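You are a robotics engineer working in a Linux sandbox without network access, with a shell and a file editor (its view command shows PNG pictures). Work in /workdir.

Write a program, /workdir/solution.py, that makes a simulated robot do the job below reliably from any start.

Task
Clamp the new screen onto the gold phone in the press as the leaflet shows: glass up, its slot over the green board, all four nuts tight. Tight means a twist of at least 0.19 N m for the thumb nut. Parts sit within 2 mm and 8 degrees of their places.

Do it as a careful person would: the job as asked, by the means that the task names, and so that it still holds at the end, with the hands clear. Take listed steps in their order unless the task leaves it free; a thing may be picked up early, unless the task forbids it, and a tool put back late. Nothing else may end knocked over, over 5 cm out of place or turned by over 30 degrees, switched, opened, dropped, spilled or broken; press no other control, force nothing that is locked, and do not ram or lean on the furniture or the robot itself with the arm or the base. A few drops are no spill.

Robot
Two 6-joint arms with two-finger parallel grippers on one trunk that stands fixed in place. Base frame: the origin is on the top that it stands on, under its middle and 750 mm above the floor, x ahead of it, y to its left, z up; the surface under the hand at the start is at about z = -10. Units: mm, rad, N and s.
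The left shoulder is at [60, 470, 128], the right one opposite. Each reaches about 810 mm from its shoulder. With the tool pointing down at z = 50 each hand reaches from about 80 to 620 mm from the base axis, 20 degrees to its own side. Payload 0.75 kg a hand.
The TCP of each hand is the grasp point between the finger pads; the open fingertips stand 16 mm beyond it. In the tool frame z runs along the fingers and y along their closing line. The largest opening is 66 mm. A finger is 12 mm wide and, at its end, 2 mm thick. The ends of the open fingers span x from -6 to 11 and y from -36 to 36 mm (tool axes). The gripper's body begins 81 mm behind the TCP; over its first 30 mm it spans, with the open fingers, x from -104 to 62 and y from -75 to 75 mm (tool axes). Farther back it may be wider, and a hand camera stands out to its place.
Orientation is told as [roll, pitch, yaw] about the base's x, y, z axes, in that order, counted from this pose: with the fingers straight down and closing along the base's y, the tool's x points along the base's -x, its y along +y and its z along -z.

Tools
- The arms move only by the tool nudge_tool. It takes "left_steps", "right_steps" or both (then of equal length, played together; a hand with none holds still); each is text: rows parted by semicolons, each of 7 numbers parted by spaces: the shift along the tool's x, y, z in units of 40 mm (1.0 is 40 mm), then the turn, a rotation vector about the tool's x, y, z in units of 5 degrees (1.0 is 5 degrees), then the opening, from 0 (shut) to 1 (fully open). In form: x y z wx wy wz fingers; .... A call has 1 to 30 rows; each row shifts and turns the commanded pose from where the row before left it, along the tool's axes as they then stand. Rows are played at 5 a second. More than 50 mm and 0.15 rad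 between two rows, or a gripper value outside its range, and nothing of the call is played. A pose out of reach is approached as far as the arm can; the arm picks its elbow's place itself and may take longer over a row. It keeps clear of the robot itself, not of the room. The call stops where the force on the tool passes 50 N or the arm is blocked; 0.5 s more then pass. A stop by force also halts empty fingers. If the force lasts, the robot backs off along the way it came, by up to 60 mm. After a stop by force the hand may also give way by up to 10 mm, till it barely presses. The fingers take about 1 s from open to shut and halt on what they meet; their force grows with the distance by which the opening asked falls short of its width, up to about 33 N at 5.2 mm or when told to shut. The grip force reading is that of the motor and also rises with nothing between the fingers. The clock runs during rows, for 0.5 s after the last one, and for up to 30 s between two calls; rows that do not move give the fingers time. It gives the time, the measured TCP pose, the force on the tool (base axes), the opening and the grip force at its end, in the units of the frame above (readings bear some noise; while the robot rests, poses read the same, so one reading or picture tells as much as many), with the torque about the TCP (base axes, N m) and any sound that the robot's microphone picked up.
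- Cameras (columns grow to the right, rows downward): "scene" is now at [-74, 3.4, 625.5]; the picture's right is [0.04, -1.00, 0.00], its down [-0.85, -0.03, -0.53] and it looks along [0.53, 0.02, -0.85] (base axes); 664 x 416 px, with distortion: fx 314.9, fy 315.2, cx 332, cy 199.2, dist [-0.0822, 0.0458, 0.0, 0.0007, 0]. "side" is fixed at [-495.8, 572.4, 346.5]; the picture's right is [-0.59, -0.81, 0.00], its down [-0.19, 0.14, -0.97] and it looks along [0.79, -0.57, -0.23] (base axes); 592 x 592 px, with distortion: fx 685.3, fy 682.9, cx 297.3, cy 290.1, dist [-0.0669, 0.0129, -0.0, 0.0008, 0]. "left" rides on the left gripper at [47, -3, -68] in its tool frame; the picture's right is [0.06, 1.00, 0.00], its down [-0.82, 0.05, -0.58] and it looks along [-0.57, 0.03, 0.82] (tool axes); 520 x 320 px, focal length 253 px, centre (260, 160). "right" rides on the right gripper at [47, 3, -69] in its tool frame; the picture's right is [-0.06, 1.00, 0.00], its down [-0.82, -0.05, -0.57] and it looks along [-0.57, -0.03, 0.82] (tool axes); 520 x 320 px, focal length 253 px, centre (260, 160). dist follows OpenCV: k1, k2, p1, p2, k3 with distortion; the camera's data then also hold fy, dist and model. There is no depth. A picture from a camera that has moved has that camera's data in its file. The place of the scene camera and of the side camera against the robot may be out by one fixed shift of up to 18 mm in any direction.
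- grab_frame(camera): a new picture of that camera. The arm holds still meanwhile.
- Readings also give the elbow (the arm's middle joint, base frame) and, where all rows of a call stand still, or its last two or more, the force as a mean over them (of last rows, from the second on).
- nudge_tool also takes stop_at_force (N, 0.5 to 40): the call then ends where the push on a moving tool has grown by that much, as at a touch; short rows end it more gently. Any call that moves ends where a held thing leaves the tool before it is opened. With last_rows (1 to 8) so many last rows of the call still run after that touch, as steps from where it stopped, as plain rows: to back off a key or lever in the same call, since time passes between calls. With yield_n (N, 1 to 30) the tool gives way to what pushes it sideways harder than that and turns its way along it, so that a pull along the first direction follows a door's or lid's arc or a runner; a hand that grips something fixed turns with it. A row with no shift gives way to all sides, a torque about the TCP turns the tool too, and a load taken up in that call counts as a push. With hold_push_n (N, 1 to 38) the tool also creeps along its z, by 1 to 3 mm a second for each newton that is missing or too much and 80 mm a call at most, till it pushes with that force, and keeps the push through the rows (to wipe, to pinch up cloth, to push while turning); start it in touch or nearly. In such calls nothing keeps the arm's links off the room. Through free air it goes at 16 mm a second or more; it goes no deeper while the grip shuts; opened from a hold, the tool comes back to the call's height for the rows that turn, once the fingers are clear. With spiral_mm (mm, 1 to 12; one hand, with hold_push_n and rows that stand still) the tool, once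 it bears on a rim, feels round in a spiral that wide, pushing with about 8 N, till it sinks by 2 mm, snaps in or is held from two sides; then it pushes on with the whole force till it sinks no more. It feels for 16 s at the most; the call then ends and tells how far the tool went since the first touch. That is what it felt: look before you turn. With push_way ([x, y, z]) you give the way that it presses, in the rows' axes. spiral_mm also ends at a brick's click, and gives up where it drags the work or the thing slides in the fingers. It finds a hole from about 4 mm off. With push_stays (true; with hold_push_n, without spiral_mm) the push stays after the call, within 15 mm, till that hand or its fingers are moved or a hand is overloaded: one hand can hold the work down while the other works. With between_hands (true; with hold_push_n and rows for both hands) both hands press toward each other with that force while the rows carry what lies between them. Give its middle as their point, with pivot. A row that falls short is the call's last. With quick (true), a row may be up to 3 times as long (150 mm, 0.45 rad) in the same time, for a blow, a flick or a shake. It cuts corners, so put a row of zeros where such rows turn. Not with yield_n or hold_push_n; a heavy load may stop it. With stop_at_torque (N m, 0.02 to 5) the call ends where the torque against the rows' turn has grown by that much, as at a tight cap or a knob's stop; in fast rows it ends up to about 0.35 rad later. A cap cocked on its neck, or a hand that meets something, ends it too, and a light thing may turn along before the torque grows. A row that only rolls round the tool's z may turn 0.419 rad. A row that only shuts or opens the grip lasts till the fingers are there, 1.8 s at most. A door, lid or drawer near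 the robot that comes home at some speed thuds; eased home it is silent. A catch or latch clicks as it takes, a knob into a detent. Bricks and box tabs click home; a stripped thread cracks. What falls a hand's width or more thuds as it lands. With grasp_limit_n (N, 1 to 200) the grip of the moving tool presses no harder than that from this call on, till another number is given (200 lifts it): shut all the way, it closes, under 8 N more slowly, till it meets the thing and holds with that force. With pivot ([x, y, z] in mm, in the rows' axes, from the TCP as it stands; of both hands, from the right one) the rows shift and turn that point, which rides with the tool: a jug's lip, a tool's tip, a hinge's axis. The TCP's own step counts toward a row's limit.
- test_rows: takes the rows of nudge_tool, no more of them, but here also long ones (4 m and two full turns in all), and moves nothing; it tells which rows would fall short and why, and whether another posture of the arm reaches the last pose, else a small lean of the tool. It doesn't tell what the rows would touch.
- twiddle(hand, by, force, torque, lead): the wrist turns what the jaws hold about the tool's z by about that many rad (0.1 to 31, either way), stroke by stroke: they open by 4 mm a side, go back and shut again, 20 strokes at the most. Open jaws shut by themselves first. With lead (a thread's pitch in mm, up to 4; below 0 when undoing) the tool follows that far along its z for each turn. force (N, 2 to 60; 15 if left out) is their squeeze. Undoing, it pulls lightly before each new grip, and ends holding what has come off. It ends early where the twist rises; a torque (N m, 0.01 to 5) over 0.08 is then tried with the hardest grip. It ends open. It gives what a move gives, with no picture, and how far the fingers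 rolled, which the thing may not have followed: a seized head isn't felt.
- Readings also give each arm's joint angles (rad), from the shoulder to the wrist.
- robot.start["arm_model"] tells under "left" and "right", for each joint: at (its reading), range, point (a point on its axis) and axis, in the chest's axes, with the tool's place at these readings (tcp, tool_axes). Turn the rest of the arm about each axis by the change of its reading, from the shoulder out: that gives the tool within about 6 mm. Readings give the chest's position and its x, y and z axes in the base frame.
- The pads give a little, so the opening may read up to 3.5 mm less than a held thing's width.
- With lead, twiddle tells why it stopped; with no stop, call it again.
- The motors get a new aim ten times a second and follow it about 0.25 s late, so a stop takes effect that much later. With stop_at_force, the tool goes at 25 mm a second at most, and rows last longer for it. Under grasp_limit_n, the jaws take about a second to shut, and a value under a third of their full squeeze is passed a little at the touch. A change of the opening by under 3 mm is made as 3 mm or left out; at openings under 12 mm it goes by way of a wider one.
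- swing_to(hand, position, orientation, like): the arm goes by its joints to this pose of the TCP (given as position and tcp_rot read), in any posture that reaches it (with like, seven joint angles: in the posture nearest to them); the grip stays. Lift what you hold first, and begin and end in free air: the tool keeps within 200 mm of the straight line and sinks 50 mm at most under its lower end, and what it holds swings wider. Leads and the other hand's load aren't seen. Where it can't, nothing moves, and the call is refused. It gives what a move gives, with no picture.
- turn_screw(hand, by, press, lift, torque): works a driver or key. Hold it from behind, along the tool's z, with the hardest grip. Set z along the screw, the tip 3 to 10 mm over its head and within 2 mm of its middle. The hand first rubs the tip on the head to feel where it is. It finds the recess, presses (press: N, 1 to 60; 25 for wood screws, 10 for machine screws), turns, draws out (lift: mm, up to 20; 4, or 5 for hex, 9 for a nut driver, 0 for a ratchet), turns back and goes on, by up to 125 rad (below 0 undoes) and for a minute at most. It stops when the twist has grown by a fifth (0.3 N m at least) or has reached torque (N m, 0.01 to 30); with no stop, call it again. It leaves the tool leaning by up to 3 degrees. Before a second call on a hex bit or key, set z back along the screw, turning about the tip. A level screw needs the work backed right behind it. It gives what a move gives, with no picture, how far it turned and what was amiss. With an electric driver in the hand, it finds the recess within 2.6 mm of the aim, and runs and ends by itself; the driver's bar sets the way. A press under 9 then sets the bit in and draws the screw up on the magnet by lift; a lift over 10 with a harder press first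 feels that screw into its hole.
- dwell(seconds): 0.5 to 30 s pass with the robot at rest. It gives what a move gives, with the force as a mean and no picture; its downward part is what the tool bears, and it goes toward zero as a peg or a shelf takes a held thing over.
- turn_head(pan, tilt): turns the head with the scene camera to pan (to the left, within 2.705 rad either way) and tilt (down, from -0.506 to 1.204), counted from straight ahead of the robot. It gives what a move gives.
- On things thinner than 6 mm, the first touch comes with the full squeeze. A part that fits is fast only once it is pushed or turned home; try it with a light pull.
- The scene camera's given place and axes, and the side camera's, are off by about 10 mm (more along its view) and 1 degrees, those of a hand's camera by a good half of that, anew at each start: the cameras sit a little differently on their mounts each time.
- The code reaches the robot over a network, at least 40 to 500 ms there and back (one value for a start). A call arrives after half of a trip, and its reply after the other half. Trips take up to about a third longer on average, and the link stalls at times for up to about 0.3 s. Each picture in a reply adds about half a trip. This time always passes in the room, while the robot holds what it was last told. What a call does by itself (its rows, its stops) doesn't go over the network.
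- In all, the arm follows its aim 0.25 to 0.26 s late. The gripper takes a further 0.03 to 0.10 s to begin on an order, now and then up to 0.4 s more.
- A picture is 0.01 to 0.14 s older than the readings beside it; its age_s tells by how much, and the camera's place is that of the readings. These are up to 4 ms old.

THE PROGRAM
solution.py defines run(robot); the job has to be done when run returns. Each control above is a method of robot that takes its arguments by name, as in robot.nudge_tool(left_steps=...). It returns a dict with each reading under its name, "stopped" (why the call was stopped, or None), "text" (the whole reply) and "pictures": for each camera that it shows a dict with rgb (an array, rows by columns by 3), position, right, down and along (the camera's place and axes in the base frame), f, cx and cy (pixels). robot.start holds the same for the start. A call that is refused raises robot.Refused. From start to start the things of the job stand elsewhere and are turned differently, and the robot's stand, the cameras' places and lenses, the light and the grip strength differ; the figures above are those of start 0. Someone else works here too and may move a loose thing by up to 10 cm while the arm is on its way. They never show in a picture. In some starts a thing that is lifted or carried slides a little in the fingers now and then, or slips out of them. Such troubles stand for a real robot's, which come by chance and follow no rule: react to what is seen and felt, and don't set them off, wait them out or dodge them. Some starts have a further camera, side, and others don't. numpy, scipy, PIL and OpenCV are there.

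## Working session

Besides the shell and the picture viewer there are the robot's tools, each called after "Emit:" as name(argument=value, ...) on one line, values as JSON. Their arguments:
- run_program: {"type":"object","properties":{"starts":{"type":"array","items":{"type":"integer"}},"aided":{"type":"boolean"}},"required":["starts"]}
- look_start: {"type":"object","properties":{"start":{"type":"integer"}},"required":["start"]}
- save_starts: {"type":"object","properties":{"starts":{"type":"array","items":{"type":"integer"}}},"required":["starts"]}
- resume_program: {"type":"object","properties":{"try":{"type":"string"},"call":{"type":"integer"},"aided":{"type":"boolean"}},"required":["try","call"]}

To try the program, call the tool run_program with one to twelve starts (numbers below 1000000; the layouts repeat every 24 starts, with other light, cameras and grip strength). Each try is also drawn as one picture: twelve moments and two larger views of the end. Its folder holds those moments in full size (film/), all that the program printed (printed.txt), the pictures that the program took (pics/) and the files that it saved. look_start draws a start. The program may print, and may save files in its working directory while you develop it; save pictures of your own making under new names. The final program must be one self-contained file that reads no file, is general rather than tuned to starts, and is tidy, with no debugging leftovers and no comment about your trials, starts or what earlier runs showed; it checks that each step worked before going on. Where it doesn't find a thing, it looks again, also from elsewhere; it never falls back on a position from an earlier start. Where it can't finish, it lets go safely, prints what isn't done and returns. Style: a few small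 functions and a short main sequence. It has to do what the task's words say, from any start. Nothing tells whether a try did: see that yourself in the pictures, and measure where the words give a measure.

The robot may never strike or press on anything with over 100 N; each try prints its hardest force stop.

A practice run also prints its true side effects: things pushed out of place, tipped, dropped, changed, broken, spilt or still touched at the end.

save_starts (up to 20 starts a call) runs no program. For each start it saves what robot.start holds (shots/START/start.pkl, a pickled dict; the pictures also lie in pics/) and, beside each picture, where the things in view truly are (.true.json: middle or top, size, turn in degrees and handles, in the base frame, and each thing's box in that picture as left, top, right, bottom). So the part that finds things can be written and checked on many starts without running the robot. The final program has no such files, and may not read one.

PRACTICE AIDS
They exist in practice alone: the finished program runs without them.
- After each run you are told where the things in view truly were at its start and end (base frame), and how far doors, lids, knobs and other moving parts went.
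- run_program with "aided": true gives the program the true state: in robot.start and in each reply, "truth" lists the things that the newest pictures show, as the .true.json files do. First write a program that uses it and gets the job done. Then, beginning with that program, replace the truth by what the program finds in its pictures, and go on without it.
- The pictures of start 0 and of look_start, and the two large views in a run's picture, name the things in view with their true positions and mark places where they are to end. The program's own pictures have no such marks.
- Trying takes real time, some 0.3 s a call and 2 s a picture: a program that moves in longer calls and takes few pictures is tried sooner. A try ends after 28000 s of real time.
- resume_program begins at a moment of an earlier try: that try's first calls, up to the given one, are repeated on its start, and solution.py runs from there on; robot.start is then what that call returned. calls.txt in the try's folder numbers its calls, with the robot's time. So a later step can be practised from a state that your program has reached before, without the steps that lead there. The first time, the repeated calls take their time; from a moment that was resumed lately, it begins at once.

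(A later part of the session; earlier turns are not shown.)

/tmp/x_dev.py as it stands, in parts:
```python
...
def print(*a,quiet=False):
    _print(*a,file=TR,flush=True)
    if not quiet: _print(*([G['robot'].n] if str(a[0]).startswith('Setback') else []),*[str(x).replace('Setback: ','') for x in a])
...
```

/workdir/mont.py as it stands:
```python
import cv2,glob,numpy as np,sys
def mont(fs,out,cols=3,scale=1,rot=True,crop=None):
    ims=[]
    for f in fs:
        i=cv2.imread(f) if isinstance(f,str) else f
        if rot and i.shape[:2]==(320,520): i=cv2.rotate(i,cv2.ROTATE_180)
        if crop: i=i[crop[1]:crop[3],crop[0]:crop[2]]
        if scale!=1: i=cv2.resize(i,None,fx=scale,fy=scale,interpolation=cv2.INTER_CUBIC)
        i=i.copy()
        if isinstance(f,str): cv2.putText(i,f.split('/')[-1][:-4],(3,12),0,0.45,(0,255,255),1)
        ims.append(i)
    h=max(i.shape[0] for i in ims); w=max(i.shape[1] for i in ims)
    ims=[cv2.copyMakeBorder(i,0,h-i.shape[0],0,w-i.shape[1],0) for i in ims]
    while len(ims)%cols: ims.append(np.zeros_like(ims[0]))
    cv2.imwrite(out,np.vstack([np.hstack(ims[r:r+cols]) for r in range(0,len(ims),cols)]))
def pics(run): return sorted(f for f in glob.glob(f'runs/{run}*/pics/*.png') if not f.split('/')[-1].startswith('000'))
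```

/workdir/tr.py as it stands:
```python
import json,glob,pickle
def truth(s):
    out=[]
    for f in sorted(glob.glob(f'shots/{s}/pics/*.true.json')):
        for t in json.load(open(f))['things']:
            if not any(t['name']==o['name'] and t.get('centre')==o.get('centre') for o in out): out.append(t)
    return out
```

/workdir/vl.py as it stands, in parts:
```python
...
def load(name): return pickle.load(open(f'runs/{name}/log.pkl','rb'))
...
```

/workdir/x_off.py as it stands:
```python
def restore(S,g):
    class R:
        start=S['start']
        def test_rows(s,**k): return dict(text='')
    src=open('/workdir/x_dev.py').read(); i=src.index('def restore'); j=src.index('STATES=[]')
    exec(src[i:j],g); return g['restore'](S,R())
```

```bash
cd /workdir && cat src/g_nuts.py src/h_job.py x_dev.py dev mk ed.py tt
```

```text
# ---------------------------------------------------------------- turning the nuts

ROLL = 2.69
AXIS = np.array([-0.7, 0, 0])
THREAD = 0.2  # a nut's way down for each rad
SNUG_HEIGHT, TIGHT_HEIGHT = DECK + 47, DECK + 44.5
TIGHT = {1: 0.5, 2: 0.44, 4: 0.37, 14: 0.26}  # the mean of so many rough readings, in N m, that shows a nut to be tight
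HOLDS = np.vstack([block((-79, 79), (-50, -24, 24, 50), DECK + 10), block(0, (-50, 50), DECK + 10)])


def sweep(frame):
    """The space that a hand needs to turn a nut with this pose."""
    tiers = [(50, 0, 50), (88, 50, 85), (128, 85, 165), (80, 165, 300)]
    return [solid(frame, (-reach, -reach, low), (reach, reach, high), reach) for reach, low, high in tiers]


def hold_down(bench, arm, seats):
    """Keeps the light press from turning, by a push on its deck well away from the next nuts, if there is room."""
    nuts, lever = bench.press.frame @ seats, 90 * bench.scale
    if (bench.holder is arm and apart(arm.hand, nuts[0]) > lever
            and gaps(apply(arm.hand, hand_cloud(0)), sweep(nuts[0])).min() > -8):
        return True
    let_up(bench)
    bench.use(arm)
    choices = product(apply(bench.press.frame, HOLDS * bench.scale), (0.4, 0.55, 0.7, 0.85, 1),
                      ring(0, 0, 0, 1, 16), np.arange(8) * pi / 4)
    hands = [pose(place, tilt * axis) @ level((0, 0, 0), yaw) for place, tilt, axis, yaw in choices]
    hands = [hand for hand in hands if apply(hand, GRIPPER)[:, 2].min() > bench.table + 20]
    far = [hand for hand in hands if apart(hand, nuts[0]) > lever]
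    solids = bench.solids() + [thing.solid() for thing in bench.placed() if thing.kind in STACK]
    hand = next((hand for group, count, worst in ((far, 2, 7), (far, 1, 10), (hands, 1, np.inf))
                 for cost, hand in ranked(bench, arm, group, 0, sum(map(sweep, nuts[:count]), solids), CARRY)
                 if cost < worst and arm.allowed(above(bench, arm, hand), raised(hand, -10), 15)), None)
    if hand is None:
        return False
    arm.opening = 0
    carry(bench, arm, hand)
    arm.move(raised(hand, 25))
    bench.holder, bench.active = arm, None
    arm.push(raised(hand, -10))
    arm.bear(20, push_stays=True)
    if arm.held_off or arm.support < 7 or norm(arm.tipping) > 0.7 or abs(arm.hand[2, 3] - bench.table - DECK) > 7:
        raise Trouble("the hand does not bear on the press")
    return True


def let_up(bench):
    arm, bench.holder = bench.holder, None
    if arm:
        bench.use(arm)
        arm.bear(2)
        arm.move(raised(arm.hand, 70))


class Spanner:
    """An open hand that is lowered round the nut on a seat, with the wrist's axis along its stud."""

    def __init__(self, bench, arm, seat):
        self.arm, self.seat, self.height = arm, seat, bench.table + TIGHT_HEIGHT * bench.scale
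        self.alone, self.play, self.peak = bench.holder is None, 0, 0
        self.nut = nut = Thing("nut", bench.scale, bench.press.frame @ seat)
        target = level(nut.frame[:3, 3], bearing(arm.outward(nut.frame)))
        blocked = [roll for roll in np.linspace(-ROLL, ROLL, 55)
                   if gaps(apply(target @ level((0, 0, 0), roll), GRIPPER), bench.own_body()).min() < 18]
        self.first = min([ROLL] + [roll for roll in blocked if roll > 0.5])
        self.last = max([-ROLL] + [roll for roll in blocked if roll < -0.5])
        arm.opening = opening_for(nut)
        carry(bench, arm, target)
        arm.move(raised(target, 22))
        view = arm.look()
        bench.follow_press(view)
        nut.frame = bench.press.frame @ seat
        self.see_nut(view)
        aim(arm, AXIS, nut.frame[:3, 3], 1.5)
        self.settle(AXIS)

    def see_nut(self, view):
        self.nut.forget()
        if not self.nut.refit(view, 6):
            raise Trouble("a nut is not where it was")

    def settle(self, point):
        """Brings this point of the hand's frame back to the nut, if the hand has sunk, strayed or tilted."""
        arm = self.arm
        target = level((*self.nut.frame[:2, 3], self.height), bearing(arm.hand[:, 0])) @ pose(-point)
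        if apart(arm.hand, target) > 3.5 or abs(arm.hand[2, 3] - self.height) > 2.5 or norm(arm.hand[:2, 2]) > 0.03:
            arm.move(target)
            arm.ease()

    def regrip(self, point, force):
        """Takes the nut at this point of the hand's frame, the wrist wound back; gives the wrist's friction."""
        arm = self.arm
        arm.grip(opening_for(self.nut) + 2)
        if self.alone:
            self.settle(point)
        arm.turn(arm.roll - self.first)
        backward = arm.torque
        arm.turn(0.1)
        friction = (arm.torque - backward) / 2
        self.see_nut(arm.look())
        self.settle(point)
        aim(arm, point, self.nut.frame[:3, 3], 0.8)
        arm.grip(0, grasp_limit_n=force)
        return friction

    def angle_to(self, height):
        return (self.seat[2, 3] / self.nut.scale - height) / THREAD

    def follow(self, angle):
        """Lowers the seat along with a nut that has been turned by this angle."""
        if self.arm.stopped or not holds(self.arm, self.nut):
            raise Trouble("the fingers lost a nut")
        self.seat[2, 3] -= angle * THREAD * self.nut.scale

    def run_down(self):
        """Spins the nut down to its washer with a light grip."""
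        while self.angle_to(SNUG_HEIGHT) > 0.1:
            friction, left = self.regrip(AXIS, 8), self.angle_to(SNUG_HEIGHT)
            angle = min(self.first - self.last - 0.1, left)
            self.arm.turn(angle)
            self.follow(angle if self.arm.torque - friction < 0.15 else left)

    def stroke(self, angle):
        """Turns the nut by this angle with one hard grip, in short steps; yields the twist after each.

        Where the other hand has no room to hold the press, this one pushes it down by the nut.
        """
        arm, friction, step = self.arm, self.regrip(PADS, 200), 0.2
        if self.alone:
            arm.push(raised(arm.hand, -7))
        held, start = apply(arm.hand, PADS), arm.roll
        while arm.roll > max(start - angle, self.last + 0.3) and norm(apply(arm.hand, PADS) - held) < 3:
            arm.swivel(PADS, step)
            self.follow(step)
            torque = arm.torque - friction
            self.peak = max(self.peak, torque)
            self.play += step * (self.peak < 0.22 and start - arm.roll > 0.3)
            step = np.clip(0.5 - 1.5 * torque, 0.14, 0.43)
            yield torque

    def tighten(self, height):
        """Turns the nut till it is tight or down at this height; tells whether it is tight.

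        Pads that grip poorly roll off a tight nut early in each stroke, before the twist gets high.
        """
        twists, peaks = [0] * max(TIGHT), []
        if self.angle_to(TIGHT_HEIGHT) < -25:
            raise Trouble("a nut does not get tight")
        while self.angle_to(height) > 0.5 or peaks:
            count = len(twists)
            for torque in self.stroke(max(self.angle_to(height), 1.5)):
                twists.append(torque)
                if any(np.mean(twists[-number:]) > enough for number, enough in TIGHT.items()):
                    return True
            rolled_off = self.arm.roll > max(self.first - 1.25, self.last + 0.3)
            peaks = peaks + [max(twists[count:])] if rolled_off and len(peaks) < 6 else []
            if len(peaks) > 2 and np.mean(peaks[-3:]) > 0.29:
                return True
        return False


def turn_next_nut(bench):
    """Turns one of the highest nuts with one hand while the other holds the press.

    The nuts go down in turn, each a little ahead of the rest, since a slanting plate squeezes the
    screen out. One nut's pull can slacken another, so all are tried again till none has any play.
    """
    def arms(seat):
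        return sorted(bench.arms, key=lambda arm: norm(arm.outward(bench.press.frame @ seat)))

    seats = [seat for part, seat in bench.fitted if part == "nut" and all(seat is not done for done in bench.tight)]
    *_, second, top = sorted([seat[2, 3] / bench.scale for seat in seats] * (1 + (len(seats) == 1)))
    seat, *later = sorted(seats, key=lambda seat: (seat[2, 3] / bench.scale < top - 0.25,
                                                   arms(seat)[0] is not bench.active,
                                                   apart(bench.press.frame @ seat, bench.active.hand)))
    pairs = [(arm, other) for arm, other in (arms(seat), arms(seat)[::-1])
             if bench.setbacks < 5 and (arm is arms(seat)[0] or norm(arm.outward(bench.press.frame @ seat)) < 585)]
    arm = next((arm for arm, other in pairs
                if hold_down(bench, other, [seat] + [each for each in later if arms(each)[0] is arm])), arms(seat)[0])
    spanner = Spanner(bench, arm, seat)
    if top > SNUG_HEIGHT + 0.3:
        spanner.run_down()
    elif spanner.tighten(second - 0.5):
        bench.tight.append(seat)
    bench.play += spanner.play
    if len(bench.tight) == COUNTS["nut"] and bench.play > 0.5 * 2 ** bench.rounds:
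        bench.tight, bench.play, bench.rounds = [seat], 0, bench.rounds + 1
    arm.grip(opening_for(spanner.nut))
    arm.move(above(bench, arm, level(arm.hand[:3, 3], bearing((bench.press.frame - arm.hand)[:, 3]))))
    bench.follow_press(arm.look())


# ---------------------------------------------------------------- the job

def free_seats(bench, part):
    """The poses on the press that are open to a part; the screen's slot goes over the phone's board."""
    if part == "screen":
        return np.array([raised(dict(bench.fitted)["phone"], 8 * bench.scale)])
    return np.array([variant for seat in bench.vacant(part) for variant in variants(part, seat)])


def install(bench):
    """Takes the next part to the press, by way of a free place on the table if no single grasp will do."""
    if not bench.missing("peg") and bench.missing("bar") == COUNTS["bar"]:
        bench.take_stock("peg")  # the pegs sit loosely, and any touch may have thrown one out
    part = next(filter(bench.missing, SEATS))
    seats = free_seats(bench, part)
    for _ in range(9):
        goals = bench.press.frame @ seats
        move = next_move(bench, bench.find(part), goals)
        if not pick(bench, move):
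            continue
        if move.goals is goals:
            return fit_in(bench, seats)
        if not set_down(bench, move.goals):
            break
    raise Trouble("the %s cannot be brought to the press" % part)


def let_go(bench):
    """Lays down what a hand holds, and takes both hands clear of the work."""
    if bench.load and bench.load.arm.width > 3:
        kind = "toppled peg" if bench.load.part == "peg" and bench.load.grip[2, 2] < 0.8 else bench.load.part
        any(set_down(bench, variants(spot.part, spot.upright())) for spot in free_spots(bench, kind))
    bench.load = None
    if bench.active:
        bench.active.grip(bench.active.width + 12)
        bench.active.move(above(bench, bench.active, bench.active.hand))
    let_up(bench)


def advance(bench):
    """Does the next step; after a mishap it looks over the press anew and tries again."""
    for bench.setbacks in range(12):
        try:
            if bench.setbacks:
                let_go(bench)
                bench.take_stock("peg" if bench.missing("bar") == COUNTS["bar"] else "nut")
            return install(bench) if any(map(bench.missing, SEATS)) else turn_next_nut(bench)
        except (Trouble, bench.robot.Refused) as trouble:
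            print("Setback: %s." % trouble)
    raise Trouble("a step failed again and again")


def clamp(bench):
    for _ in range(90):
        advance(bench)
        if len(bench.tight) == COUNTS["nut"]:
            let_go(bench)
            return bench.take_stock("peg")
    raise Trouble("the work keeps coming undone")


def report(bench):
    left = ["a %s is not in its place" % part for part in filter(bench.missing, SEATS)]
    left += ["the nuts are not all tight"] * (len(bench.tight) < COUNTS["nut"])
    print("Not done: %s." % "; ".join(left) if left else "The screen is clamped and all four nuts are tight.")


def run(robot):
    try:
        bench = Bench(robot)
    except (Trouble, robot.Refused) as trouble:
        return print("Nothing is done, since %s." % trouble)
    try:
        clamp(bench)
    except (Trouble, robot.Refused) as trouble:
        print("Stopping, since %s." % trouble)
    with suppress(Trouble, robot.Refused):
        let_go(bench)
        bench.use(None)
    report(bench)


import pickle, time, os, sys, traceback
np.set_printoptions(suppress=True,precision=1,linewidth=170)
CFG=dict(limit=7000,stop=99,resume=None,verbose=1,surveyonly=0)
#CFG
TR=open('trace.txt','w'); _print=print; CALLS=[]
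def print(*a,quiet=False):
    _print(*a,file=TR,flush=True)
    if not quiet: _print(*([G['robot'].n] if str(a[0]).startswith('Setback') else []),*[str(x).replace('Setback: ','') for x in a])
LOG=[]; T0=time.time(); G={}
def true_pegs():
    T=G['truth']; P=[t for t in T if 'press base' in t['name']]
    if not P or 'bench' not in G: return None
    F=level((*P[0]['centre'][:2],P[0]['foot_top_z'][0]),np.radians(P[0]['yaw'])); k=G['bench'].scale
    L=[(*apply(inv(F),t['centre']),t['tilt']) for t in T if 'peg' in t['name']]
    return [p for p in L if p[3]<12 and p[2]<23*k+7 and min(norm(np.array(p[:2])-np.array(h)*k) for h in HOLES)<4.5],L,P[0]
def watch(n):
    o=true_pegs()
    if o is None: return
    if len(o[0])<G.get('npeg',0):
        f=sys._getframe(2); names=[]
        while f and len(names)<6: names.append(f.f_code.co_name); f=f.f_back
        out=[p for p in o[1] if p not in o[0]]
        print('EJECT',n,G.get('npeg'),'->',len(o[0]),G.get('phase',''),'<'.join(names[2:]),[tuple(int(x) for x in p) for p in out if p[3]>12 or norm(p[:2])<90][:3],quiet=len(o[1])==6 and not any(p[3]>12 for p in out))
    G['npeg']=len(o[0])
class Proxy:
    def __init__(s,r,start=None): s.r=r; s.n=0; s.start=start or r.start; s.Refused=r.Refused
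    def __getattr__(s,k):
        def f(**a):
            if time.time()-T0>CFG['limit']: print('TIME LIMIT'); raise Halt
            s.n+=1; o=getattr(s.r,k)(**a); G.update(clock=o['clock'],reply=o) if o.get('clock') else 0; CALLS.append((s.n,k,a,{x:y for x,y in o.items() if x not in('pictures','truth')}))
            if o.get('stopped'): print('   !! stopped',s.n,o['stopped'][10:90])
            for l in o['text'].split('\n'):
                if l.startswith('heard') or 'out of reach' in l and k!='test_rows': print('   !! note',s.n,l[-75:],quiet='heard' not in l and 'body' not in l)
            if o.get('truth'): G['truth']=o['truth']; watch(s.n)
            return o
        return f
def err(a,b): return np.r_[(a-b)[:3,3],twist(a@inv(b))[3:]*57.3]
def wrap(owner,name,after=None,before=None):
    old=owner[name] if isinstance(owner,dict) else getattr(owner,name)
    def new(*a,**k):
        if before: before(*a,**k)
        o=old(*a,**k)
        if after: after(o,*a,**k)
        return o
    owner.__setitem__(name,new) if isinstance(owner,dict) else setattr(owner,name,new)
def V(*a):
    print('     ',G['robot'].n,*a,quiet=True)
def _look(v,arm,*a):
    G['views']=G.get('views',0)+1
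    v.rec=dict(n=G['robot'].n,arm=arm.name,pic=dict(G['pic'],rgb=cv2.imencode('.jpg',np.uint8(G['pic']['rgb']),[1,97])[1]),hand=arm.hand,mount=arm.mount,width=arm.width,by=sys._getframe(2).f_code.co_name,fits=[]); LOG.append(v.rec)
wrap(Arm,'snap',lambda o,arm:G.update(pic=o)); wrap(Arm,'look',_look)
def _push(o,arm,*t,**k):
    G.setdefault('moves',[]).append(dict(n=G['robot'].n,arm=arm.name,j0=G['j0'],l0=G['l0'],goal=arm.posture(t[-1]),j=arm.joints,lead=o,err=err(arm.hand,t[-1]),by=sys._getframe(2).f_code.co_name))
    V(sys._getframe(2).f_code.co_name,'z%.1f'%(t[-1][2,3]-G['bench'].table) if 'bench' in G else '',err(arm.hand,t[-1]),'F',np.array(G['reply'][arm.name+'_wrist_force']))
wrap(Arm,'push',_push,lambda arm,*t,**k:G.update(j0=arm.joints,l0=arm.lead))
wrap(Arm,'trim',lambda o,arm,p,s:V('trim',s,'moved',(apply(arm.hand,p)-G['m0'])[:2]),lambda arm,p,s:G.update(m0=apply(arm.hand,p)))
wrap(Arm,'grip',lambda o,arm,*a,**k:V('grip',arm.width,G['reply'][arm.name+'_grasp_force']))
def _refit(o,t,view,*a):
    by=sys._getframe(2).f_code.co_name
    if sys._getframe(3).f_code.co_name not in('merit','update') and t.kind!='leaflet':
        if t.kind!='press': G['last']=t
        V('refit',t.kind,'%.2f'%o,err(t.frame,G['f0']),'z%.1f'%(t.frame[2,3]-G['bench'].table)); view.rec['fits'].append((t.kind,t.frame,o))
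wrap(Thing,'refit',_refit,lambda t,*a:G.update(f0=t.frame))
def _lfit(o,l,view,*a): G.setdefault('lf',[]).append(o[1])
def _llook(o,l):
    G['lf']=G.get('lf') or [9]
    V('load',' '.join('%.2f'%x for x in G['lf']),l.grip[:3,3],'pitch %.1f'%np.degrees(np.arctan2(l.grip[0,2],l.grip[2,2]))); o.rec['fits'].append((l.thing.part,l.frame,max(G['lf'])))
    if l.__dict__.setdefault('g0',l.grip) is not l.grip and norm((l.g0-l.grip)[:3,3])>2 or max(G['lf'])<=.6: print('   slid?',G['robot'].n,l.part,(l.grip-l.g0)[:3,3],'%.2f'%max(G['lf']),quiet=True)
    l.g0=l.grip; G['lf']=[]
wrap(Load,'fit',_lfit); wrap(Load,'look',_llook)
wrap(globals(),'next_move',lambda m,b,t,g:print('  ',G['robot'].n,m.thing.kind,m.thing.frame[:2,3].round(),'q%.2f'%m.thing.quality,m.arm.name,m.style[0],m.style[1][:3,3],'cost %.1f'%m.cost,'' if m.goals is g else 'RELAY %s'%m.goals[0][:2,3],quiet=m.goals is g))
def _tr(s,*a):
    f=sys._getframe(1).f_code.co_name
    if f not in('solve','sight_press'): print('   TROUBLE',G['robot'].n,f,quiet=True)
Trouble.__init__=_tr
def dump(b):
    return dict(n=b.robot.n,start={k:v for k,v in b.robot.start.items() if k!='pictures'},arms=[{k:v for k,v in vars(a).items() if k not in('robot','reply')} for a in b.arms],active=b.active and b.arms.index(b.active),holder=b.holder and b.arms.index(b.holder),
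        press=b.press.frame,seen=[(t.kind,t.frame,t.quality) for t in b.seen],rest={k:v for k,v in vars(b).items() if k not in('robot','arms','active','press','seen','load','holder','leaflet','doubted','cradle','fitted','tight')}|dict(fitted=[(k,s.copy()) for k,s in b.fitted]),leaflet=b.leaflet.frame,cradle=[c.frame for c in b.cradle])
def restore(S,robot):
    b=Bench.__new__(Bench); b.tight=[]; b.setbacks=b.play=b.rounds=0; b.doubted=[]; b.load=b.holder=None; vars(b).update(S['rest']); b.fitted=list(b.fitted); b.robot=robot; b.arms=[]
    for d in S['arms']:
        a=Arm.__new__(Arm); vars(a).update(d); a.robot=robot; b.arms.append(a)
    b.active=None if S['active'] is None else b.arms[S['active']]; b.press=Thing('press',b.scale,S['press']); b.press.shape=b.assembly; b.cradle=[Thing('cradle',b.scale,F) for F in S.get('cradle',[])]; b.seen=[]; b.leaflet=Thing('leaflet',b.scale,S['leaflet'])
    if S.get('holder') is not None: b.holder=b.arms[S['holder']]
    for k,F,q in S['seen']:
        t=Thing(k,b.scale,F); t.quality=q; t.surveyed=True; b.seen.append(t)
    return b
STATES=[]
class Halt(Exception): pass
def _inst(b):
    G['bench']=b; part=next(filter(b.missing,SEATS),'nuts')
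    STATES.append(dump(b))
    if len(b.fitted)>=CFG['stop']: raise Halt
    print('step',len(b.fitted),part,'call',b.robot.n,'t %.0f'%(time.time()-T0),quiet=True)
wrap(globals(),'install',None,_inst); wrap(globals(),'turn_next_nut',None,_inst)
def _conf(o,b,part,seat):
    e=inv(b.press.frame@level(seat[:3,3]))@G['last'].frame; G.setdefault('conf',[]).extend(['%s%.1f'%(part[:2],norm(e[:2,3]))]*int(norm(e[:2,3])>1.2)); V('CONFIRM',part,e[:3,3])
wrap(globals(),'confirm',_conf); wrap(Bench,'miss',lambda o,b,v,part,*a:sys._getframe(2).f_code.co_name=='centre' and V('MISS',part,o))
wrap(Arm,'turn',lambda o,arm,*a,**k:V('turn','%.2f'%a[0],'roll %.2f'%arm.joints[5],'T',arm.torque,'w',arm.width,'z%.1f'%(arm.hand[2,3]-G['bench'].table),arm.hand[:2,3]))
wrap(Arm,'swivel',lambda o,arm,p,a:V('swivel','%.2f'%a,'roll %.2f'%arm.joints[5],'T',arm.torque,'w',arm.width,'z%.1f'%(arm.hand[2,3]-G['bench'].table),apply(arm.hand,p)[:2]))
wrap(Spanner,'tighten',lambda o,s,*a:(V('TIGHT',o,s.seat[:2,3],'%.1f'%-s.angle_to(SNUG_HEIGHT),'yaw %.1f'%np.degrees(bearing(G['bench'].press.frame[:,0]))),o and G.setdefault('conf',[]).append('T%.0f:%.0f'%(-s.angle_to(SNUG_HEIGHT),100*s.arm.torque-10))))
wrap(globals(),'hold_down',lambda o,b,arm,n:V('HOLD',arm.name,arm.hand[:3,3],arm.hand[:3,2],arm.support,'t %.0f'%(time.time()-T0),G.get('clock')))
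wrap(Bench,'survey',lambda o,b:print('survey',b.robot.n,'s %.3f'%b.scale,b.press.frame[:3,3],b.corner[:2,3].round(),'%.1f'%np.degrees(bearing(b.corner[:,0])),' '.join('%s%.2f'%(t.kind[:3],t.quality) for t in b.loose() if t.quality<.8),len(b.loose()),quiet=True),lambda b:G.update(bench=b))
wrap(Bench,'take_stock',lambda o,b,p:len(b.fitted)!=G['nf'] and print('  STOCK',b.robot.n,G['nf'],'->',len(b.fitted)),lambda b,p:G.update(nf=len(b.fitted)))
_run=run
def run(robot):
    G['robot']=robot=Proxy(robot)
    try:
        if CFG['resume']:
            S=[s for s in pickle.load(open(CFG['resume'][0],'rb'))['states'] if s['n']==CFG['resume'][1]][0]
            robot.n=S['n']; robot.start=S['start']; G['bench']=b=restore(S,robot)
            exec(CFG.get('fix',''))
            globals()['Bench']=lambda r:b
        _run(robot)
    except Halt: pass
    except Exception: print(traceback.format_exc()[-330:]); print(traceback.format_exc(),quiet=True)
    print('end: fitted',len(G['bench'].fitted) if 'bench' in G else None,'call',robot.n,'t %.0f cpu %.0f'%(time.time()-T0,time.process_time()),' '.join(G.get('conf',[])))
    pickle.dump(dict(log=LOG,calls=CALLS,states=STATES,moves=G.get('moves'),scale=G['bench'].scale if 'bench' in G else 1),open('log.pkl','wb'))
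#!/bin/bash
# ./dev "stop=3,verbose=2" [extra.py]: solution.py with the development harness
cd /workdir; sed "s|^#CFG|CFG.update($1)|" x_dev.py > /tmp/x_dev.py; ./mk /tmp/x_dev.py $2
#!/bin/bash
# ./mk [extra files]: solution.py = src/*.py + extra
cd /workdir; cat src/*.py "$@" > solution.py; python -c "import ast;ast.parse(open('solution.py').read())" && wc -l solution.py
def sub(p,a,b):
    p=__import__('glob').glob('/workdir/src/'+p+'*')[0] if len(p)==1 else p
    s=open(p).read(); assert s.count(a)==1,(p,a,s.count(a)); open(p,'w').write(s.replace(a,b))
def between(p,a,b,new):
    p=__import__('glob').glob('/workdir/src/'+p+'*')[0] if len(p)==1 else p
    s=open(p).read(); i=s.index(a); j=s.index(b,i+1) if b else len(s); open(p,'w').write(s[:i]+new+s[j:])
#!/bin/bash
# ./tt RUN a b : trace lines of calls a..b
awk -v a=$2 -v b=$3 '{n=$1+0; if ($1=="!!") n=$3+0; if ($1=="TROUBLE"||$1=="slid?") n=$2+0; if (n>0) c=n; if (c>=a && c<=b) print}' /workdir/runs/$1/trace.txt | sed 's/  */ /g' | cut -c1-140 | awk '{if ($2=="refit" && $1==l && ++k>2) next; if ($1!=l) k=0; l=$1; print}'
```

```bash
cd /workdir && cat src/b_find.py src/c_calib.py
```

```text
# ---------------------------------------------------------------- finding things

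def scaled(kind, scale):
    return lambda eye: outline(kind, eye / scale) * np.r_[np.ones(3) * scale, np.ones(7)]


def seeds(view, kind, floor, step):
    """Places whose colour in the view suits this kind of thing; floor gives their heights."""
    x, y = np.mgrid[-60:660:step, -680:480:step]
    places = np.stack(np.broadcast_arrays(x, y, floor(x, y)), -1)
    spots = view.pixels(places + (0, 0, 20 if kind == "peg" else 8))
    seen = (view.read(view.free, spots) > 0.99) & (norm(places - view.eye, axis=-1) < 1.6 * view.eye[2])
    if not seen.any():
        return places[seen]
    red, green, blue, shine = np.moveaxis(view.read(view.log, spots), -1, 0)
    warmth, wood = red - blue, np.median((red - blue)[seen])
    suits = {"peg": warmth > wood + 0.35, "washer": warmth > wood + 0.1, "pad": warmth < -0.35,
             "toppled peg": (warmth > wood - 0.1) & (shine > 4.95), "bar": red - green > 0.55, "leaflet": x > 350,
             "tray": (warmth > 0.2) & (red > np.median(red[seen]))}.get(kind, abs(warmth) < 0.3)
    size = {"press": 80, "bar": 10, "peg": 6, "toppled peg": 8, "washer": 18, "nut": 20}.get(kind, 40)
    share = cv2.blur(np.float32(suits & seen), (size // step, size // step))
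    return places[share > (0.35 if size < 30 else 0.6)]


def likely_poses(view, kind, scale, floor, step, count):
    """Level poses at which the view may show a kind of thing, best first."""
    places = seeds(view, kind, floor, step)
    if kind in ROUNDS:
        eye, yaws = np.array([200, 0, 330]), bearing((view.eye - places).T)
    else:
        turns = {"leaflet": np.arange(-0.6, 0.6, 0.04), "toppled peg": np.arange(0, 2 * pi, 0.2)}.get(
            kind, np.arange(0, 2 * pi if kind in ("phone", "screen") else pi, step / 60))
        eye, yaws = np.array([0, 0, 2000]), np.tile(turns, len(places))
        places = np.repeat(places, len(turns), axis=0)
    return distinct(view.match(scaled(kind, scale), eye, places, yaws, 0.8 * step), count)


def distinct(matches, count):
    """The poses of the best matches that lie apart from each other."""
    found = []
    for frame, score in matches:
        if score > 0.25 and len(found) < count and all(apart(frame, other) > 12 for other in found):
            found.append(frame)
    return found


def contrast(view, shape, frame):
    view = copy(view)
    view.camera = inv(frame) @ view.camera
    return view.match(shape, view.eye, np.zeros((1, 3)), np.zeros(1), 2)[0][1]


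def sight_press(view, table):
    """The press in a view whose camera's pose and the kit's scale are only roughly known."""
    fits = []
    for scale in (0.8, 0.88, 0.96, 1.05, 1.15):
        shape = scaled("press", scale)
        for guess in likely_poses(view, "press", scale, lambda x, y: table, 10, 2):
            frame, share, _ = view.fit(shape, guess, spread(15, 15, 20, 0.06, 0.06, 0.1), 12)
            if share > 0.6 and contrast(view, shape, frame) > 0.25:
                fits.append((share, frame, scale))
    if not fits:
        raise Trouble("the press is not in view")
    return max(fits, key=lambda fit: fit[0])[1:]


# ---------------------------------------------------------------- calibration

PRESS_VIEWS = [(185, 80, 0), (135, 90, 0), (125, 50, 1.2), (140, 130, 0.9), (230, 170, 0),
               (140, 130, -0.9), (125, 50, -1.2), (125, 25, 0)]
CLEAR = 135


def park(arm, table):
    arm.travel(level((300, 400 * arm.side, table + 190)), table + CLEAR)


def measure_mount(arm):
    """Finds where the camera sits from the fingers' outline in its pictures."""
    shifts = np.mgrid[-18:19:1.5, -18:19:1.5, -24:25:3].reshape(3, -1).T
    fits = []
    for opening in (30, 48, FULL_OPENING):
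        arm.grip(opening)
        view = View(arm.snap(), arm.mount)
        fingers = lambda eye: finger_edges(arm.width)
        guess = view.match(fingers, view.eye, shifts, np.zeros(len(shifts)), 1)[0][0]
        frame, share, _ = view.fit(fingers, guess, spread(3, 3, 3, 0.004, 0.004, 0.004), 1.5, arm.mount)
        if share > 0.7:
            fits.append(twist(inv(frame)))
    if not fits:
        raise Trouble("the %s camera does not show the fingers clearly" % arm.name)
    shift = np.median(fits, axis=0)
    arm.mount = pose(shift[:3], shift[3:]) @ arm.mount


class Calibration:
    """Fits the joints' zeros, the cameras' mounts, the press's pose and the kit's scale to sightings."""

    def __init__(self, arms, press):
        self.arms, self.mounts, self.sightings = arms, [arm.mount for arm in arms], []
        self.prior = np.r_[np.zeros(24), press[:3, 3], bearing(press[:, 0]), 1]
        self.leeway = np.r_[np.tile([0.04] * 6 + [0.5] * 3 + [0.004] * 3, 2), 20, 20, 6, 0.05, 0.06]
        self.state = self.prior
        self.take(self.state)

    def take(self, state):
        for arm, mount, values in zip(self.arms, self.mounts, state[:24].reshape(2, 12)):
            arm.offsets, arm.mount = values[:6], mount @ pose(values[6:9], values[9:])
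        self.press, self.scale = level(state[24:27], state[27]), state[28]

    def errors(self, state):
        """Where each sighting puts the press, as a twist from where it is taken to be."""
        self.take(state)
        return np.array([twist(inv(self.press) @ arm.forward(joints + arm.offsets)[0] @ arm.mount
                               @ sized(seen, self.scale)) for arm, joints, seen in self.sightings])

    def add(self, arm, view):
        scale, doubt = self.scale, spread(10, 10, 10, 0.04, 0.04, 0.04)
        frame, share, _ = view.fit(scaled("press", scale), self.press, doubt, 9)
        if share < 0.7:
            frame, scale = sight_press(view, self.press[2, 3])
        if frame[:3, 0] @ self.press[:3, 0] < 0:
            frame = frame @ level((0, 0, 0), pi)
        seen = inv(view.camera) @ view.fit(scaled("press", scale), frame, 4 * doubt, 2)[0]
        self.sightings.append((arm, arm.joints, sized(seen, 1 / scale)))
        self.state = least_squares(self.misfit, self.state, x_scale=self.leeway, max_nfev=8).x
        self.take(self.state)

    def circle(self, arm):
        """Looks at the press from all the sides that an arm reaches; gives the number of sightings."""
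        for height, back, swing in PRESS_VIEWS:
            target = arm.viewpoint(self.press[:3, 3], height, back, swing)
            if arm.reaches(target):
                arm.move(target)
                with suppress(Trouble):
                    self.add(arm, arm.look())
        park(arm, self.press[2, 3])
        return sum(sighting[0] is arm for sighting in self.sightings)

    def misfit(self, state):
        errors = self.errors(state) / (0.3, 0.3, 0.5, 0.003, 0.003, 0.002)
        return np.r_[errors.ravel(), (state - self.prior) / self.leeway]


def scene_view(robot, pan=0.0, tilt=1.0):
    robot.turn_head(pan=pan, tilt=tilt)
    picture = robot.grab_frame(camera="scene")["pictures"]["scene"]
    return View(picture, camera_of(picture))


def calibrate(robot, arms):
    """Sights the press with both hands' cameras, again if the sightings do not agree."""
    for pan in (0, -0.3, 0.3):
        with suppress(Trouble):
            view = scene_view(robot, pan)
            frame = sight_press(view, -5)[0]
            way = frame[:3, 3] - view.eye
            fit = Calibration(arms, level(view.eye + way * (-5 - view.eye[2]) / way[2], bearing(frame[:, 0])))
            if min(fit.circle(arm) for arm in arms) >= 4 and abs(fit.errors(fit.state)[:, :3]).max() < 2:
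                return fit
            fit.take(fit.prior)
    raise Trouble("the press was not found")
```

```bash
cd /workdir && cat runs/060_start50/printed.txt | cut -c1-160 | head -40; grep -v "^      " runs/060_start50/trace.txt | cut -c1-160 | tail -50
```

```text
316 the peg does not go in.
1091 the phone is not under the hand.
2613 the fingers do not get round the phone.
cycles [('peg', 7), ('phone', 11), ('screen', 0)]
end: fitted 6 call 4024 t 2388 cpu 415 
step 0 peg call 54 t 87
survey 89 s 0.930 [173.6  33.3  -2. ] [ 767. -526.] 5.6  21
   89 peg [284. 136.] q1.00 left 0 [0. 0. 0.] cost 0.8 
step 1 peg call 123 t 308
   141 peg [225. 311.] q0.96 left 0 [0. 0. 0.] cost 1.5 
step 2 peg call 175 t 355
   186 peg [454. 309.] q0.96 left 0 [0. 0. 0.] cost 1.7 
step 3 peg call 218 t 404
   234 peg [166. 263.] q1.00 left 0 [0. 0. 0.] cost 1.7 
   TROUBLE 316 fit_in
Setback: the peg does not go in.
step 3 peg call 331 t 520
   345 peg [236. 141.] q0.98 left 0 [0. 0. 0.] cost 1.6 
step 4 peg call 374 t 563
   393 peg [468.  40.] q0.98 left -0.3 [0. 0. 0.] cost 3.5 
step 5 peg call 438 t 633
   469 peg [56. 62.] q1.00 left 0.45 [0. 0. 0.] cost 7.6 
step 6 phone call 512 t 701
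   559 phone [ 175. -123.] q0.83 right 0 [0. 0. 0.] cost 11.0 
   TROUBLE 601 fit_in
x 601 the phone lies too far off in the hand
step 6 phone call 616 t 805
   681 phone [ 236. -103.] q0.85 right 0 [0. 0. 0.] cost 10.9 
   TROUBLE 752 fit_in
x 752 the phone lies too far off in the hand
step 6 phone call 767 t 972
   834 phone [ 237. -103.] q0.85 right 0 [0. 0. 0.] cost 10.9 
   TROUBLE 876 fit_in
x 876 the phone lies too far off in the hand
step 6 phone call 891 t 1085
   958 phone [ 236. -104.] q0.86 right 0 [0. 0. 0.] cost 10.9 
   TROUBLE 1004 fit_in
x 1004 the phone lies too far off in the hand
step 6 phone call 1019 t 1214
   1084 phone [ 235. -103.] q0.84 right 0 [0. 0. 0.] cost 11.0 
   TROUBLE 1091 pick
Setback: the phone is not under the hand.
step 6 phone call 1096 t 1276
   2603 phone [181. -65.] q0.80 right 0 [0. 0. 0.] cost 18.5 
   TROUBLE 2613 pick
Setback: the fingers do not get round the phone.
step 6 phone call 2619 t 1880
   3964 phone [180. -65.] q0.79 right 0 [0. 0. 0.] cost 18.8 
   TROUBLE 4008 fit_in
x 4008 the phone lies too far off in the hand
cycles [('peg', 7), ('phone', 11), ('screen', 0)]
end: fitted 6 call 4024 t 2388 cpu 415 
```

```bash
cd /workdir && cat x_cyc.py; cat t76.py; cat t26.py
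```

```text
RNG=np.random.default_rng(); R=[]; G['mode']=1
def state():
    o=true_pegs(); S={k:[(t['centre'],t['tilt']) for t in G['truth'] if k in t['name']][:1] for k in('phone','screen')}
    return o and dict(pegs=np.array(o[1]),seated=len(o[0]),press=(o[2]['centre'],o[2]['yaw']),**S)
_rest=rest
def rest(arm):
    if G['bench'].load.part=='peg' and G['bench'].missing('phone'):
        for d in (4.5,6.5):
            if arm.support<8: arm.push(raised(arm.hand,-d))
    G['pre']=arm.support
    if G['mode']: _rest(arm)
_rel=release
def release(b):
    l,b.load=b.load,None; arm=l.arm; r=dict(part=l.part,mode=G['mode'],pre=G.get('pre'),n=b.robot.n,cyc=G.get('cyc'),at=(inv(b.press.frame)@l.frame)[:3,3],grip=l.grip[:3,3],s=[],F=[],h=[])
    for ph,f in (('relax',lambda:arm.grip(0,grasp_limit_n=3)),('open',lambda:arm.grip(opening_for(l.thing,l.grip))),('up',lambda:arm.move(raised(arm.hand,max(b.table+OVER_STUDS+4-arm.hand[2,3],35))))):
        G['phase']='%s %s m%d F%.0f'%(l.part,ph,G['mode'],arm.support); f(); r['s'].append(state()); r['F'].append(arm.support); r['h'].append(arm.hand[:3,3])
    G['phase']=''; arm.grip(FULL_OPENING); R.append(r); pickle.dump(R,open('R.pkl','wb')); G['grip']=l.grip; G['rel']=(arm,inv(b.press.frame)@at_height(arm.hand,r['h'][0][2]))
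def repick(b,part,arm,rel,g):
    seat=dict(b.fitted)[part]; th=Thing(part,b.scale,b.press.frame@seat); H=b.press.frame@rel
    arm.opening=66; carry(b,arm,H); v=arm.look(); b.see_press(v); th.refit(v,5); g=g.copy(); g[1,3]=0
    arm.move(at_height(th.frame@inv(g),H[2,3]+14)); aim(arm,g[:3,3],th.frame[:3,3],.5); lower(arm,at_height(arm.hand,H[2,3]+1.5)); aim(arm,g[:3,3],th.frame[:3,3],1)
    if arm.hand[2,3]>H[2,3]+3: raise Trouble('regrip high')
    g[[0,2],3]=(inv(arm.hand)@th.frame)[[0,2],3]; G['phase']='regrip'; arm.grip(0,grasp_limit_n=SQUEEZE[part])
    if arm.width<45: raise Trouble('regrip empty')
    b.fitted=[e for e in b.fitted if e[0]!=part]; b.load=Load(b,arm,th,g); G['phase']='lift'; arm.move(raised(arm.hand,32),pace=3); G['phase']=''
    arm.move(above(b,arm,arm.hand),pose((0,70*arm.side,30))@above(b,arm,arm.hand)); b.load.look(); return np.array([seat])
def clamp(b):
    G['bench']=b
    for part,count,till in (('phone',7,1500),('screen',8,2300)):
        keep=None
        while time.time()-T0<till:
            G['mode']=1; G['cyc']=None
            while len(b.fitted)<count: advance(b); keep=keep or (b.fitted[-1][0]==part and (*G['rel'],G['grip']))
            try:
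                if G['npeg']<6: b.take_stock('peg')
                if len(b.fitted)<count: continue
                seats=repick(b,part,*keep); G['mode']=int(RNG.integers(2)); G['cyc']=1; fit_in(b,seats)
            except Trouble as e:
                print('x',b.robot.n,e,quiet=True); G['phase']='x'
                with suppress(Trouble): let_go(b); b.take_stock('peg')
    print('cycles',[(p,sum(r['part']==p for r in R)) for p in('peg','phone','screen')]); G['conf']=[]; raise Halt
# offline: replay survey views through update() and plan.  t76.py RUN a b part
from vl import *
import x_off
def go(r,a,b_,part,pic=None):
    D=load(r); S=[s for s in D['states'] if s['n']<=a][-1] if D['states'][0]['n']<=a else D['states'][0]; b=x_off.restore(S,globals()); b.seen=[]
    F0=max((x for x in D['states'][1]['seen'] if x[0]=='screen'),key=lambda x:x[2])[1]; b.cradle=[Thing('cradle',b.scale,at_height(F0,b.table))]*(S['n']>100); t0=time.time(); n=0
    for l in D['log']:
        if a<=l['n']<=b_ and l['by'] in('survey','find_press'):
            for k,F,q in l['fits']:
                if k=='press': b.press.frame=F
            b.update(recview(l)); n+=1
    print(r,'%.1fs/view'%((time.time()-t0)/n),' '.join('%s%.2f%s'%(t.kind[:3],t.quality,'/'*int(aslant(t.frame))) for t in b.loose() if t.kind in SLABS),len(b.loose()),'aslant',[(t.kind,round(float(t.quality),2)) for t in b.seen if t.kind in SLABS and aslant(t.frame)][:6])
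    if part:
        t=b.loose(part)[0]; print('  ',t.frame[:3,3]-(0,0,b.table),Rotation.from_matrix(t.frame[:3,:3]).as_euler('xyz',degrees=True),'low',t.points()[:,2].min()-b.table)
        g=b.press.frame@free_seats(b,part); m=next_move(b,[t],g); print('  ',m.arm.name,m.style[0],m.style[1][:2,3],m.cost,m.goals is g)
if __name__=='__main__':
    for x in sys.argv[1:]:
        x=x.split(':'); go(x[0],int(x[1]),int(x[2]),x[3] if len(x)>3 else None)
# offline planner check on all layouts from the truth
from t_load import *
from tr import truth
import sys
def bench(st):
    T=truth(st); p=[t for t in T if t['name']=='press base'][0]; s=p['size'][0]/180
    b=Bench.__new__(Bench); b.scale=s; b.table=p['foot_top_z'][0]; b.press=Thing('press',s,level((*p['centre'][:2],b.table),np.radians(p['yaw']))); b.seen=[];b.fitted=[];b.active=b.load=b.holder=None;b.cradle=[];b.doubted=[];b.tight=[];b.setbacks=b.play=b.rounds=0
    class R:
        start=pickle.load(open(f'shots/{st}/start.pkl','rb'))
        def test_rows(s,**k): R.tests+=1; return dict(text='')
        tests=0
        def turn_head(s,**k): pass
        def grab_frame(s,camera): return s.start
    b.robot=R(); b.arms=[Arm(b.robot,'right'),Arm(b.robot,'left')]; b.corner,b.leaflet=pickle.load(open('rooms.pkl','rb'))[st]
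    if st==3: b.corner=level((700,-660,b.table),-.09); b.leaflet=pose((38,-10,0))@b.leaflet
    b.leaflet=Thing('leaflet',s,b.leaflet)
    for t in T:
        k=[k for k in COUNTS if k in t['name'].split()]
        if k and 'centre' in t:
            x=Thing('toppled peg' if k[0]=='peg' and t.get('tilt',0)>45 else k[0],s,level((*t['centre'][:2],t['centre'][2]-5.8*s if t.get('tilt',0)>45 else t['foot_top_z'][0]),np.radians(t['yaw']+90*(k[0]=='bar')))); x.quality=1; b.seen.append(x)
    return b
if __name__=='__main__':
  for st in map(int,sys.argv[1:]) if sys.argv[1:] else range(24):
    b=bench(st); print(st,end=': '); t0=time.time()
    for part in SEATS:
        while b.missing(part):
            seats=free_seats(b,part); things=[t for t in b.loose() if t.part==part]; seat=seats[0]
            if things:
                goals=b.press.frame@seats
                try:
                    m=next_move(b,things,goals); grip=inv(m.pick)@m.thing.upright()
                    if m.cost>(8 if part in STACK else 4) or m.goals is not goals: print(m.thing.kind,m.arm.name[0],m.style[0],m.style[1][:2,3],'%.0f'%m.cost,'' if m.goals is goals else 'RELAY',end='| ')
                    if m.goals is goals:
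                        h=next(ways_to_put(b,m.arm,m.thing,grip,goals))[1]; seat=min(seats,key=lambda s:norm(b.press.frame@s@inv(grip)-h))
                    b.take(m.thing); b.active=m.arm
                except Trouble as e: print('FAIL',part,things[0].frame[:2,3],np.degrees(bearing(things[0].frame[:,0])).round(),end='| '); b.take(things[0])
            b.fitted.append((part,seat))
    print('%.0fs'%(time.time()-t0),b.robot.tests)
```

```bash
cd /workdir && ./tt 060_start50 555 616 | head -40; cat > /tmp/q.py <<'E'
import pickle,collections
D=pickle.load(open('/workdir/runs/060_start50/log.pkl','rb'))
C=D['calls']
for n,k,a,o in C:
    if 520<=n<=601 and k=='test_rows': print(n,list(a)[0][:1],o['text'][:150].replace('\n',' '))
E
python /tmp/q.py | cut -c1-170 | awk 'NR%3==1'; cat x_off.py; cat vl.py; cat t_load.py; grep -n "phone\|screen\|pad\|plate" runs/051_start50/trace.txt | grep cost
```

```text
 559 phone [ 175. -123.] q0.83 right 0 [0. 0. 0.] cost 11.0 
 560 move z190.0 [-0.3 -1.4 -1. -1.3 0.2 -0.3] F [-0.1 -0.5 0.6]
 561 move z110.0 [ 2.8 -3.6 -3.6 -1. -0.2 -0.4] F [-1.2 -7.8 -2. ]
 563 grip 66.0 0.0
 564 move z45.0 [-1.7 3.2 0.2 0.2 0.2 0.5] F [0.4 1.2 4.1]
 565 move z14.0 [ 0.2 0.3 0.9 -0.2 -0.2 0.2] F [-0.4 1.4 4. ]
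 566 refit phone 0.82 [-0.2 -0.1 -0.3 -0. -0. -0. ] z0.3
 567 lower z-0.7 [-0. -0.4 1. 0. -0.1 -0. ] F [0.5 1.9 4.4]
 568 refit phone 0.77 [-0.2 0.3 0.5 -0. 0. -0.1] z0.8
 569 grip 54.0 19.0
 570 move z25.2 [-1.3 -1.4 -1.7 -0.3 0.3 0. ] F [-1.7 -0.7 -5.7]
 571 load 0.77 0.78 0.83 [-2.8 0.1 0.2] pitch 0.1
 572 move z110.0 [ 4.3 -1.2 -2.1 -0.3 0.1 -0.5] F [ -1.5 -12.5 -2.6]
 573 load 0.77 0.79 0.80 [-2.8 0.1 0.2] pitch 0.1
 573 refit press 0.00 [ 0. 0. 0. 0. 0. -0.] z-0.2
 574 move z77.0 [ 0.2 -0.3 -1.1 -0.2 -0.2 0. ] F [0.9 2.4 3.3]
 575 move z41.8 [-0.4 0.4 -0.1 -0.1 -0. 0.2] F [-0.1 3.9 3.4]
 576 load 0.79 0.79 0.81 [-2.8 0.1 0.2] pitch 0.1
 576 refit press 0.82 [-0. 0.2 0.4 -0.1 0.2 0.2] z0.2
 578 trim [ 0.2 -0.8] moved [-0.2 -1. ]
 579 lower z34.4 [-0.5 -0.9 -0.3 -0.4 0.2 -0. ] F [-1.2 -7.3 0.2]
 580 lower z24.5 [-0.3 -0.1 2.1 -0. 0.1 0. ] F [0.5 2.4 2.7]
 581 lower z14.6 [-0.1 0.5 2.3 -0. 0. 0. ] F [-0.3 1.9 3.2]
 582 rest z15.3 [-0. -0.3 1. -0.1 0.1 0.1] F [ 0.3 -0.9 2.2]
 583 grip 54.6 5.0
 584 grip 65.6 0.0
 585 move z86.0 [ 0.6 -0.7 1.4 0. -0.1 0.2] F [ 0.8 -1.2 -5.4]
 586 grip 65.6 0.0
 587 refit press 0.86 [-0.2 -0.2 0.2 -0. 0. -0. ] z0.4
 587 refit phone 0.97 [ 0.2 -0.2 0.9 0. -0. -0.3] z16.1
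 587 CONFIRM phone [ 0.2 -0.2 0.9]
 588 move z110.0 [ 0.1 0.6 2.1 0.4 -0.1 -0.3] F [ 2.5 16.9 2.4]
 589 refit press 0.82 [ 0.2 -0.1 -0.1 -0. 0. 0. ] z0.3
 589 refit phone 0.92 [ 0.5 -0.2 0.6 0. -0. -0.3] z15.8
 590 move z30.2 [-1.1 -0.3 -0.7 -0.3 0. 0.1] F [0.4 2.3 3.1]
 592 trim [1.1 0.3] moved [ 0.1 -0.4]
 594 trim [0.5 0.4] moved [ 0.8 -0. ]
 595 lower z15.2 [ 0.5 2.3 2. 0.3 -0.1 -0. ] F [-0.6 2.9 3.2]
 597 trim [-0.3 -1.5] moved [-0.6 -1.9]
 598 grip 54.0 17.9
520 r every row is in reach
523 r every row is in reach
526 r every row is in reach
529 r every row is in reach
532 r every row is in reach
535 r every row is in reach
538 r every row is in reach
541 r every row is in reach
544 r every row is in reach
547 r every row is in reach
550 r every row is in reach
553 r every row is in reach
556 r every row is in reach
559 r every row is in reach
def restore(S,g):
    class R:
        start=S['start']
        def test_rows(s,**k): return dict(text='')
    src=open('/workdir/x_dev.py').read(); i=src.index('def restore'); j=src.index('STATES=[]')
    exec(src[i:j],g); return g['restore'](S,R())
# python vl.py RUN_START n0 n1 [cols] [k]: views of a log with their fits
from t_load import *
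import sys
def load(name): return pickle.load(open(f'runs/{name}/log.pkl','rb'))
def recview(l):
    l=dict(l,pic=dict(l['pic'],rgb=cv2.imdecode(l['pic']['rgb'],1))); return mkview(l)
def show(l,scale,k=1):
    v=recview(l); o=draw(v,[(scaled(kind,scale),F,(0,255,0) if q else (0,0,255)) for kind,F,q in l['fits']],k)
    o=cv2.rotate(o,cv2.ROTATE_180); cv2.putText(o,'%d %s %s'%(l['n'],l['by'],' '.join('%s%.2f'%(f[0][:3],f[2] or 0) for f in l['fits'])),(3,14),0,.5,(0,255,255),1); return o
if __name__=='__main__':
    D=load(sys.argv[1]); a=sys.argv[2:]
    sel=[int(x) for x in a[0].split(',')] if ',' in a[0] or '-' not in a[0] else range(int(a[0].split('-')[0]),int(a[0].split('-')[1])+1)
    k=float(a[2]) if len(a)>2 else 1
    mont([show(l,D['scale'],k) for l in D['log'] if l['n'] in sel],'v/a.png',int(a[1]) if len(a)>1 else 3,rot=False)
import glob
exec(''.join(open(f).read() for f in sorted(glob.glob('/workdir/src/*.py'))))
import pickle,time
from mont import mont
np.set_printoptions(suppress=True,precision=2,linewidth=170)
def draw(view,items,k=2,crop=None):
    o=cv2.resize(np.uint8(np.clip((view.image[...,:3]-12)/255,0,1)**.75*255*(.6+.4*view.free[...,None]))[...,::-1],None,fx=k,fy=k,interpolation=cv2.INTER_CUBIC)
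    for it in items:
        shape,T=it[:2]; col=it[2] if len(it)>2 else (0,255,0)
        for p in view.pixels(apply(T,shape(apply(inv(T),view.eye))[:,:3])):
            if abs(p).max()<5000: cv2.circle(o,(int((p[0]+.5)*k),int((p[1]+.5)*k)),1 if k>2 else 0,col,-1)
    return o
import json
def loadpic(f):
    j=json.load(open(f[:-4]+'.json')); j['rgb']=cv2.imread(f)[...,::-1]; return j
def mkview(l):
    return View(l['pic'],l['hand']@l['mount'],[apply(l['hand'],p) for p in finger_bodies(l['width'])])
def rect(v,F,w,h,k=3,grid=20):
    X,Y=np.meshgrid(np.arange(-w,w,1/k),np.arange(h,-h,-1/k))
    im=np.uint8(np.clip(v.read(v.image[...,:3].copy(),v.pixels(apply(F,np.stack([X,Y,0*X],-1))))-12,0,255))[...,::-1].copy()
    for x in range(-(w//grid)*grid,w,grid):
        for y in range(-(h//grid)*grid,h,grid): cv2.circle(im,(int((x+w)*k),int((h-y)*k)),1+(x==0 and y==0),(255,0,0),-1)
    return im
```

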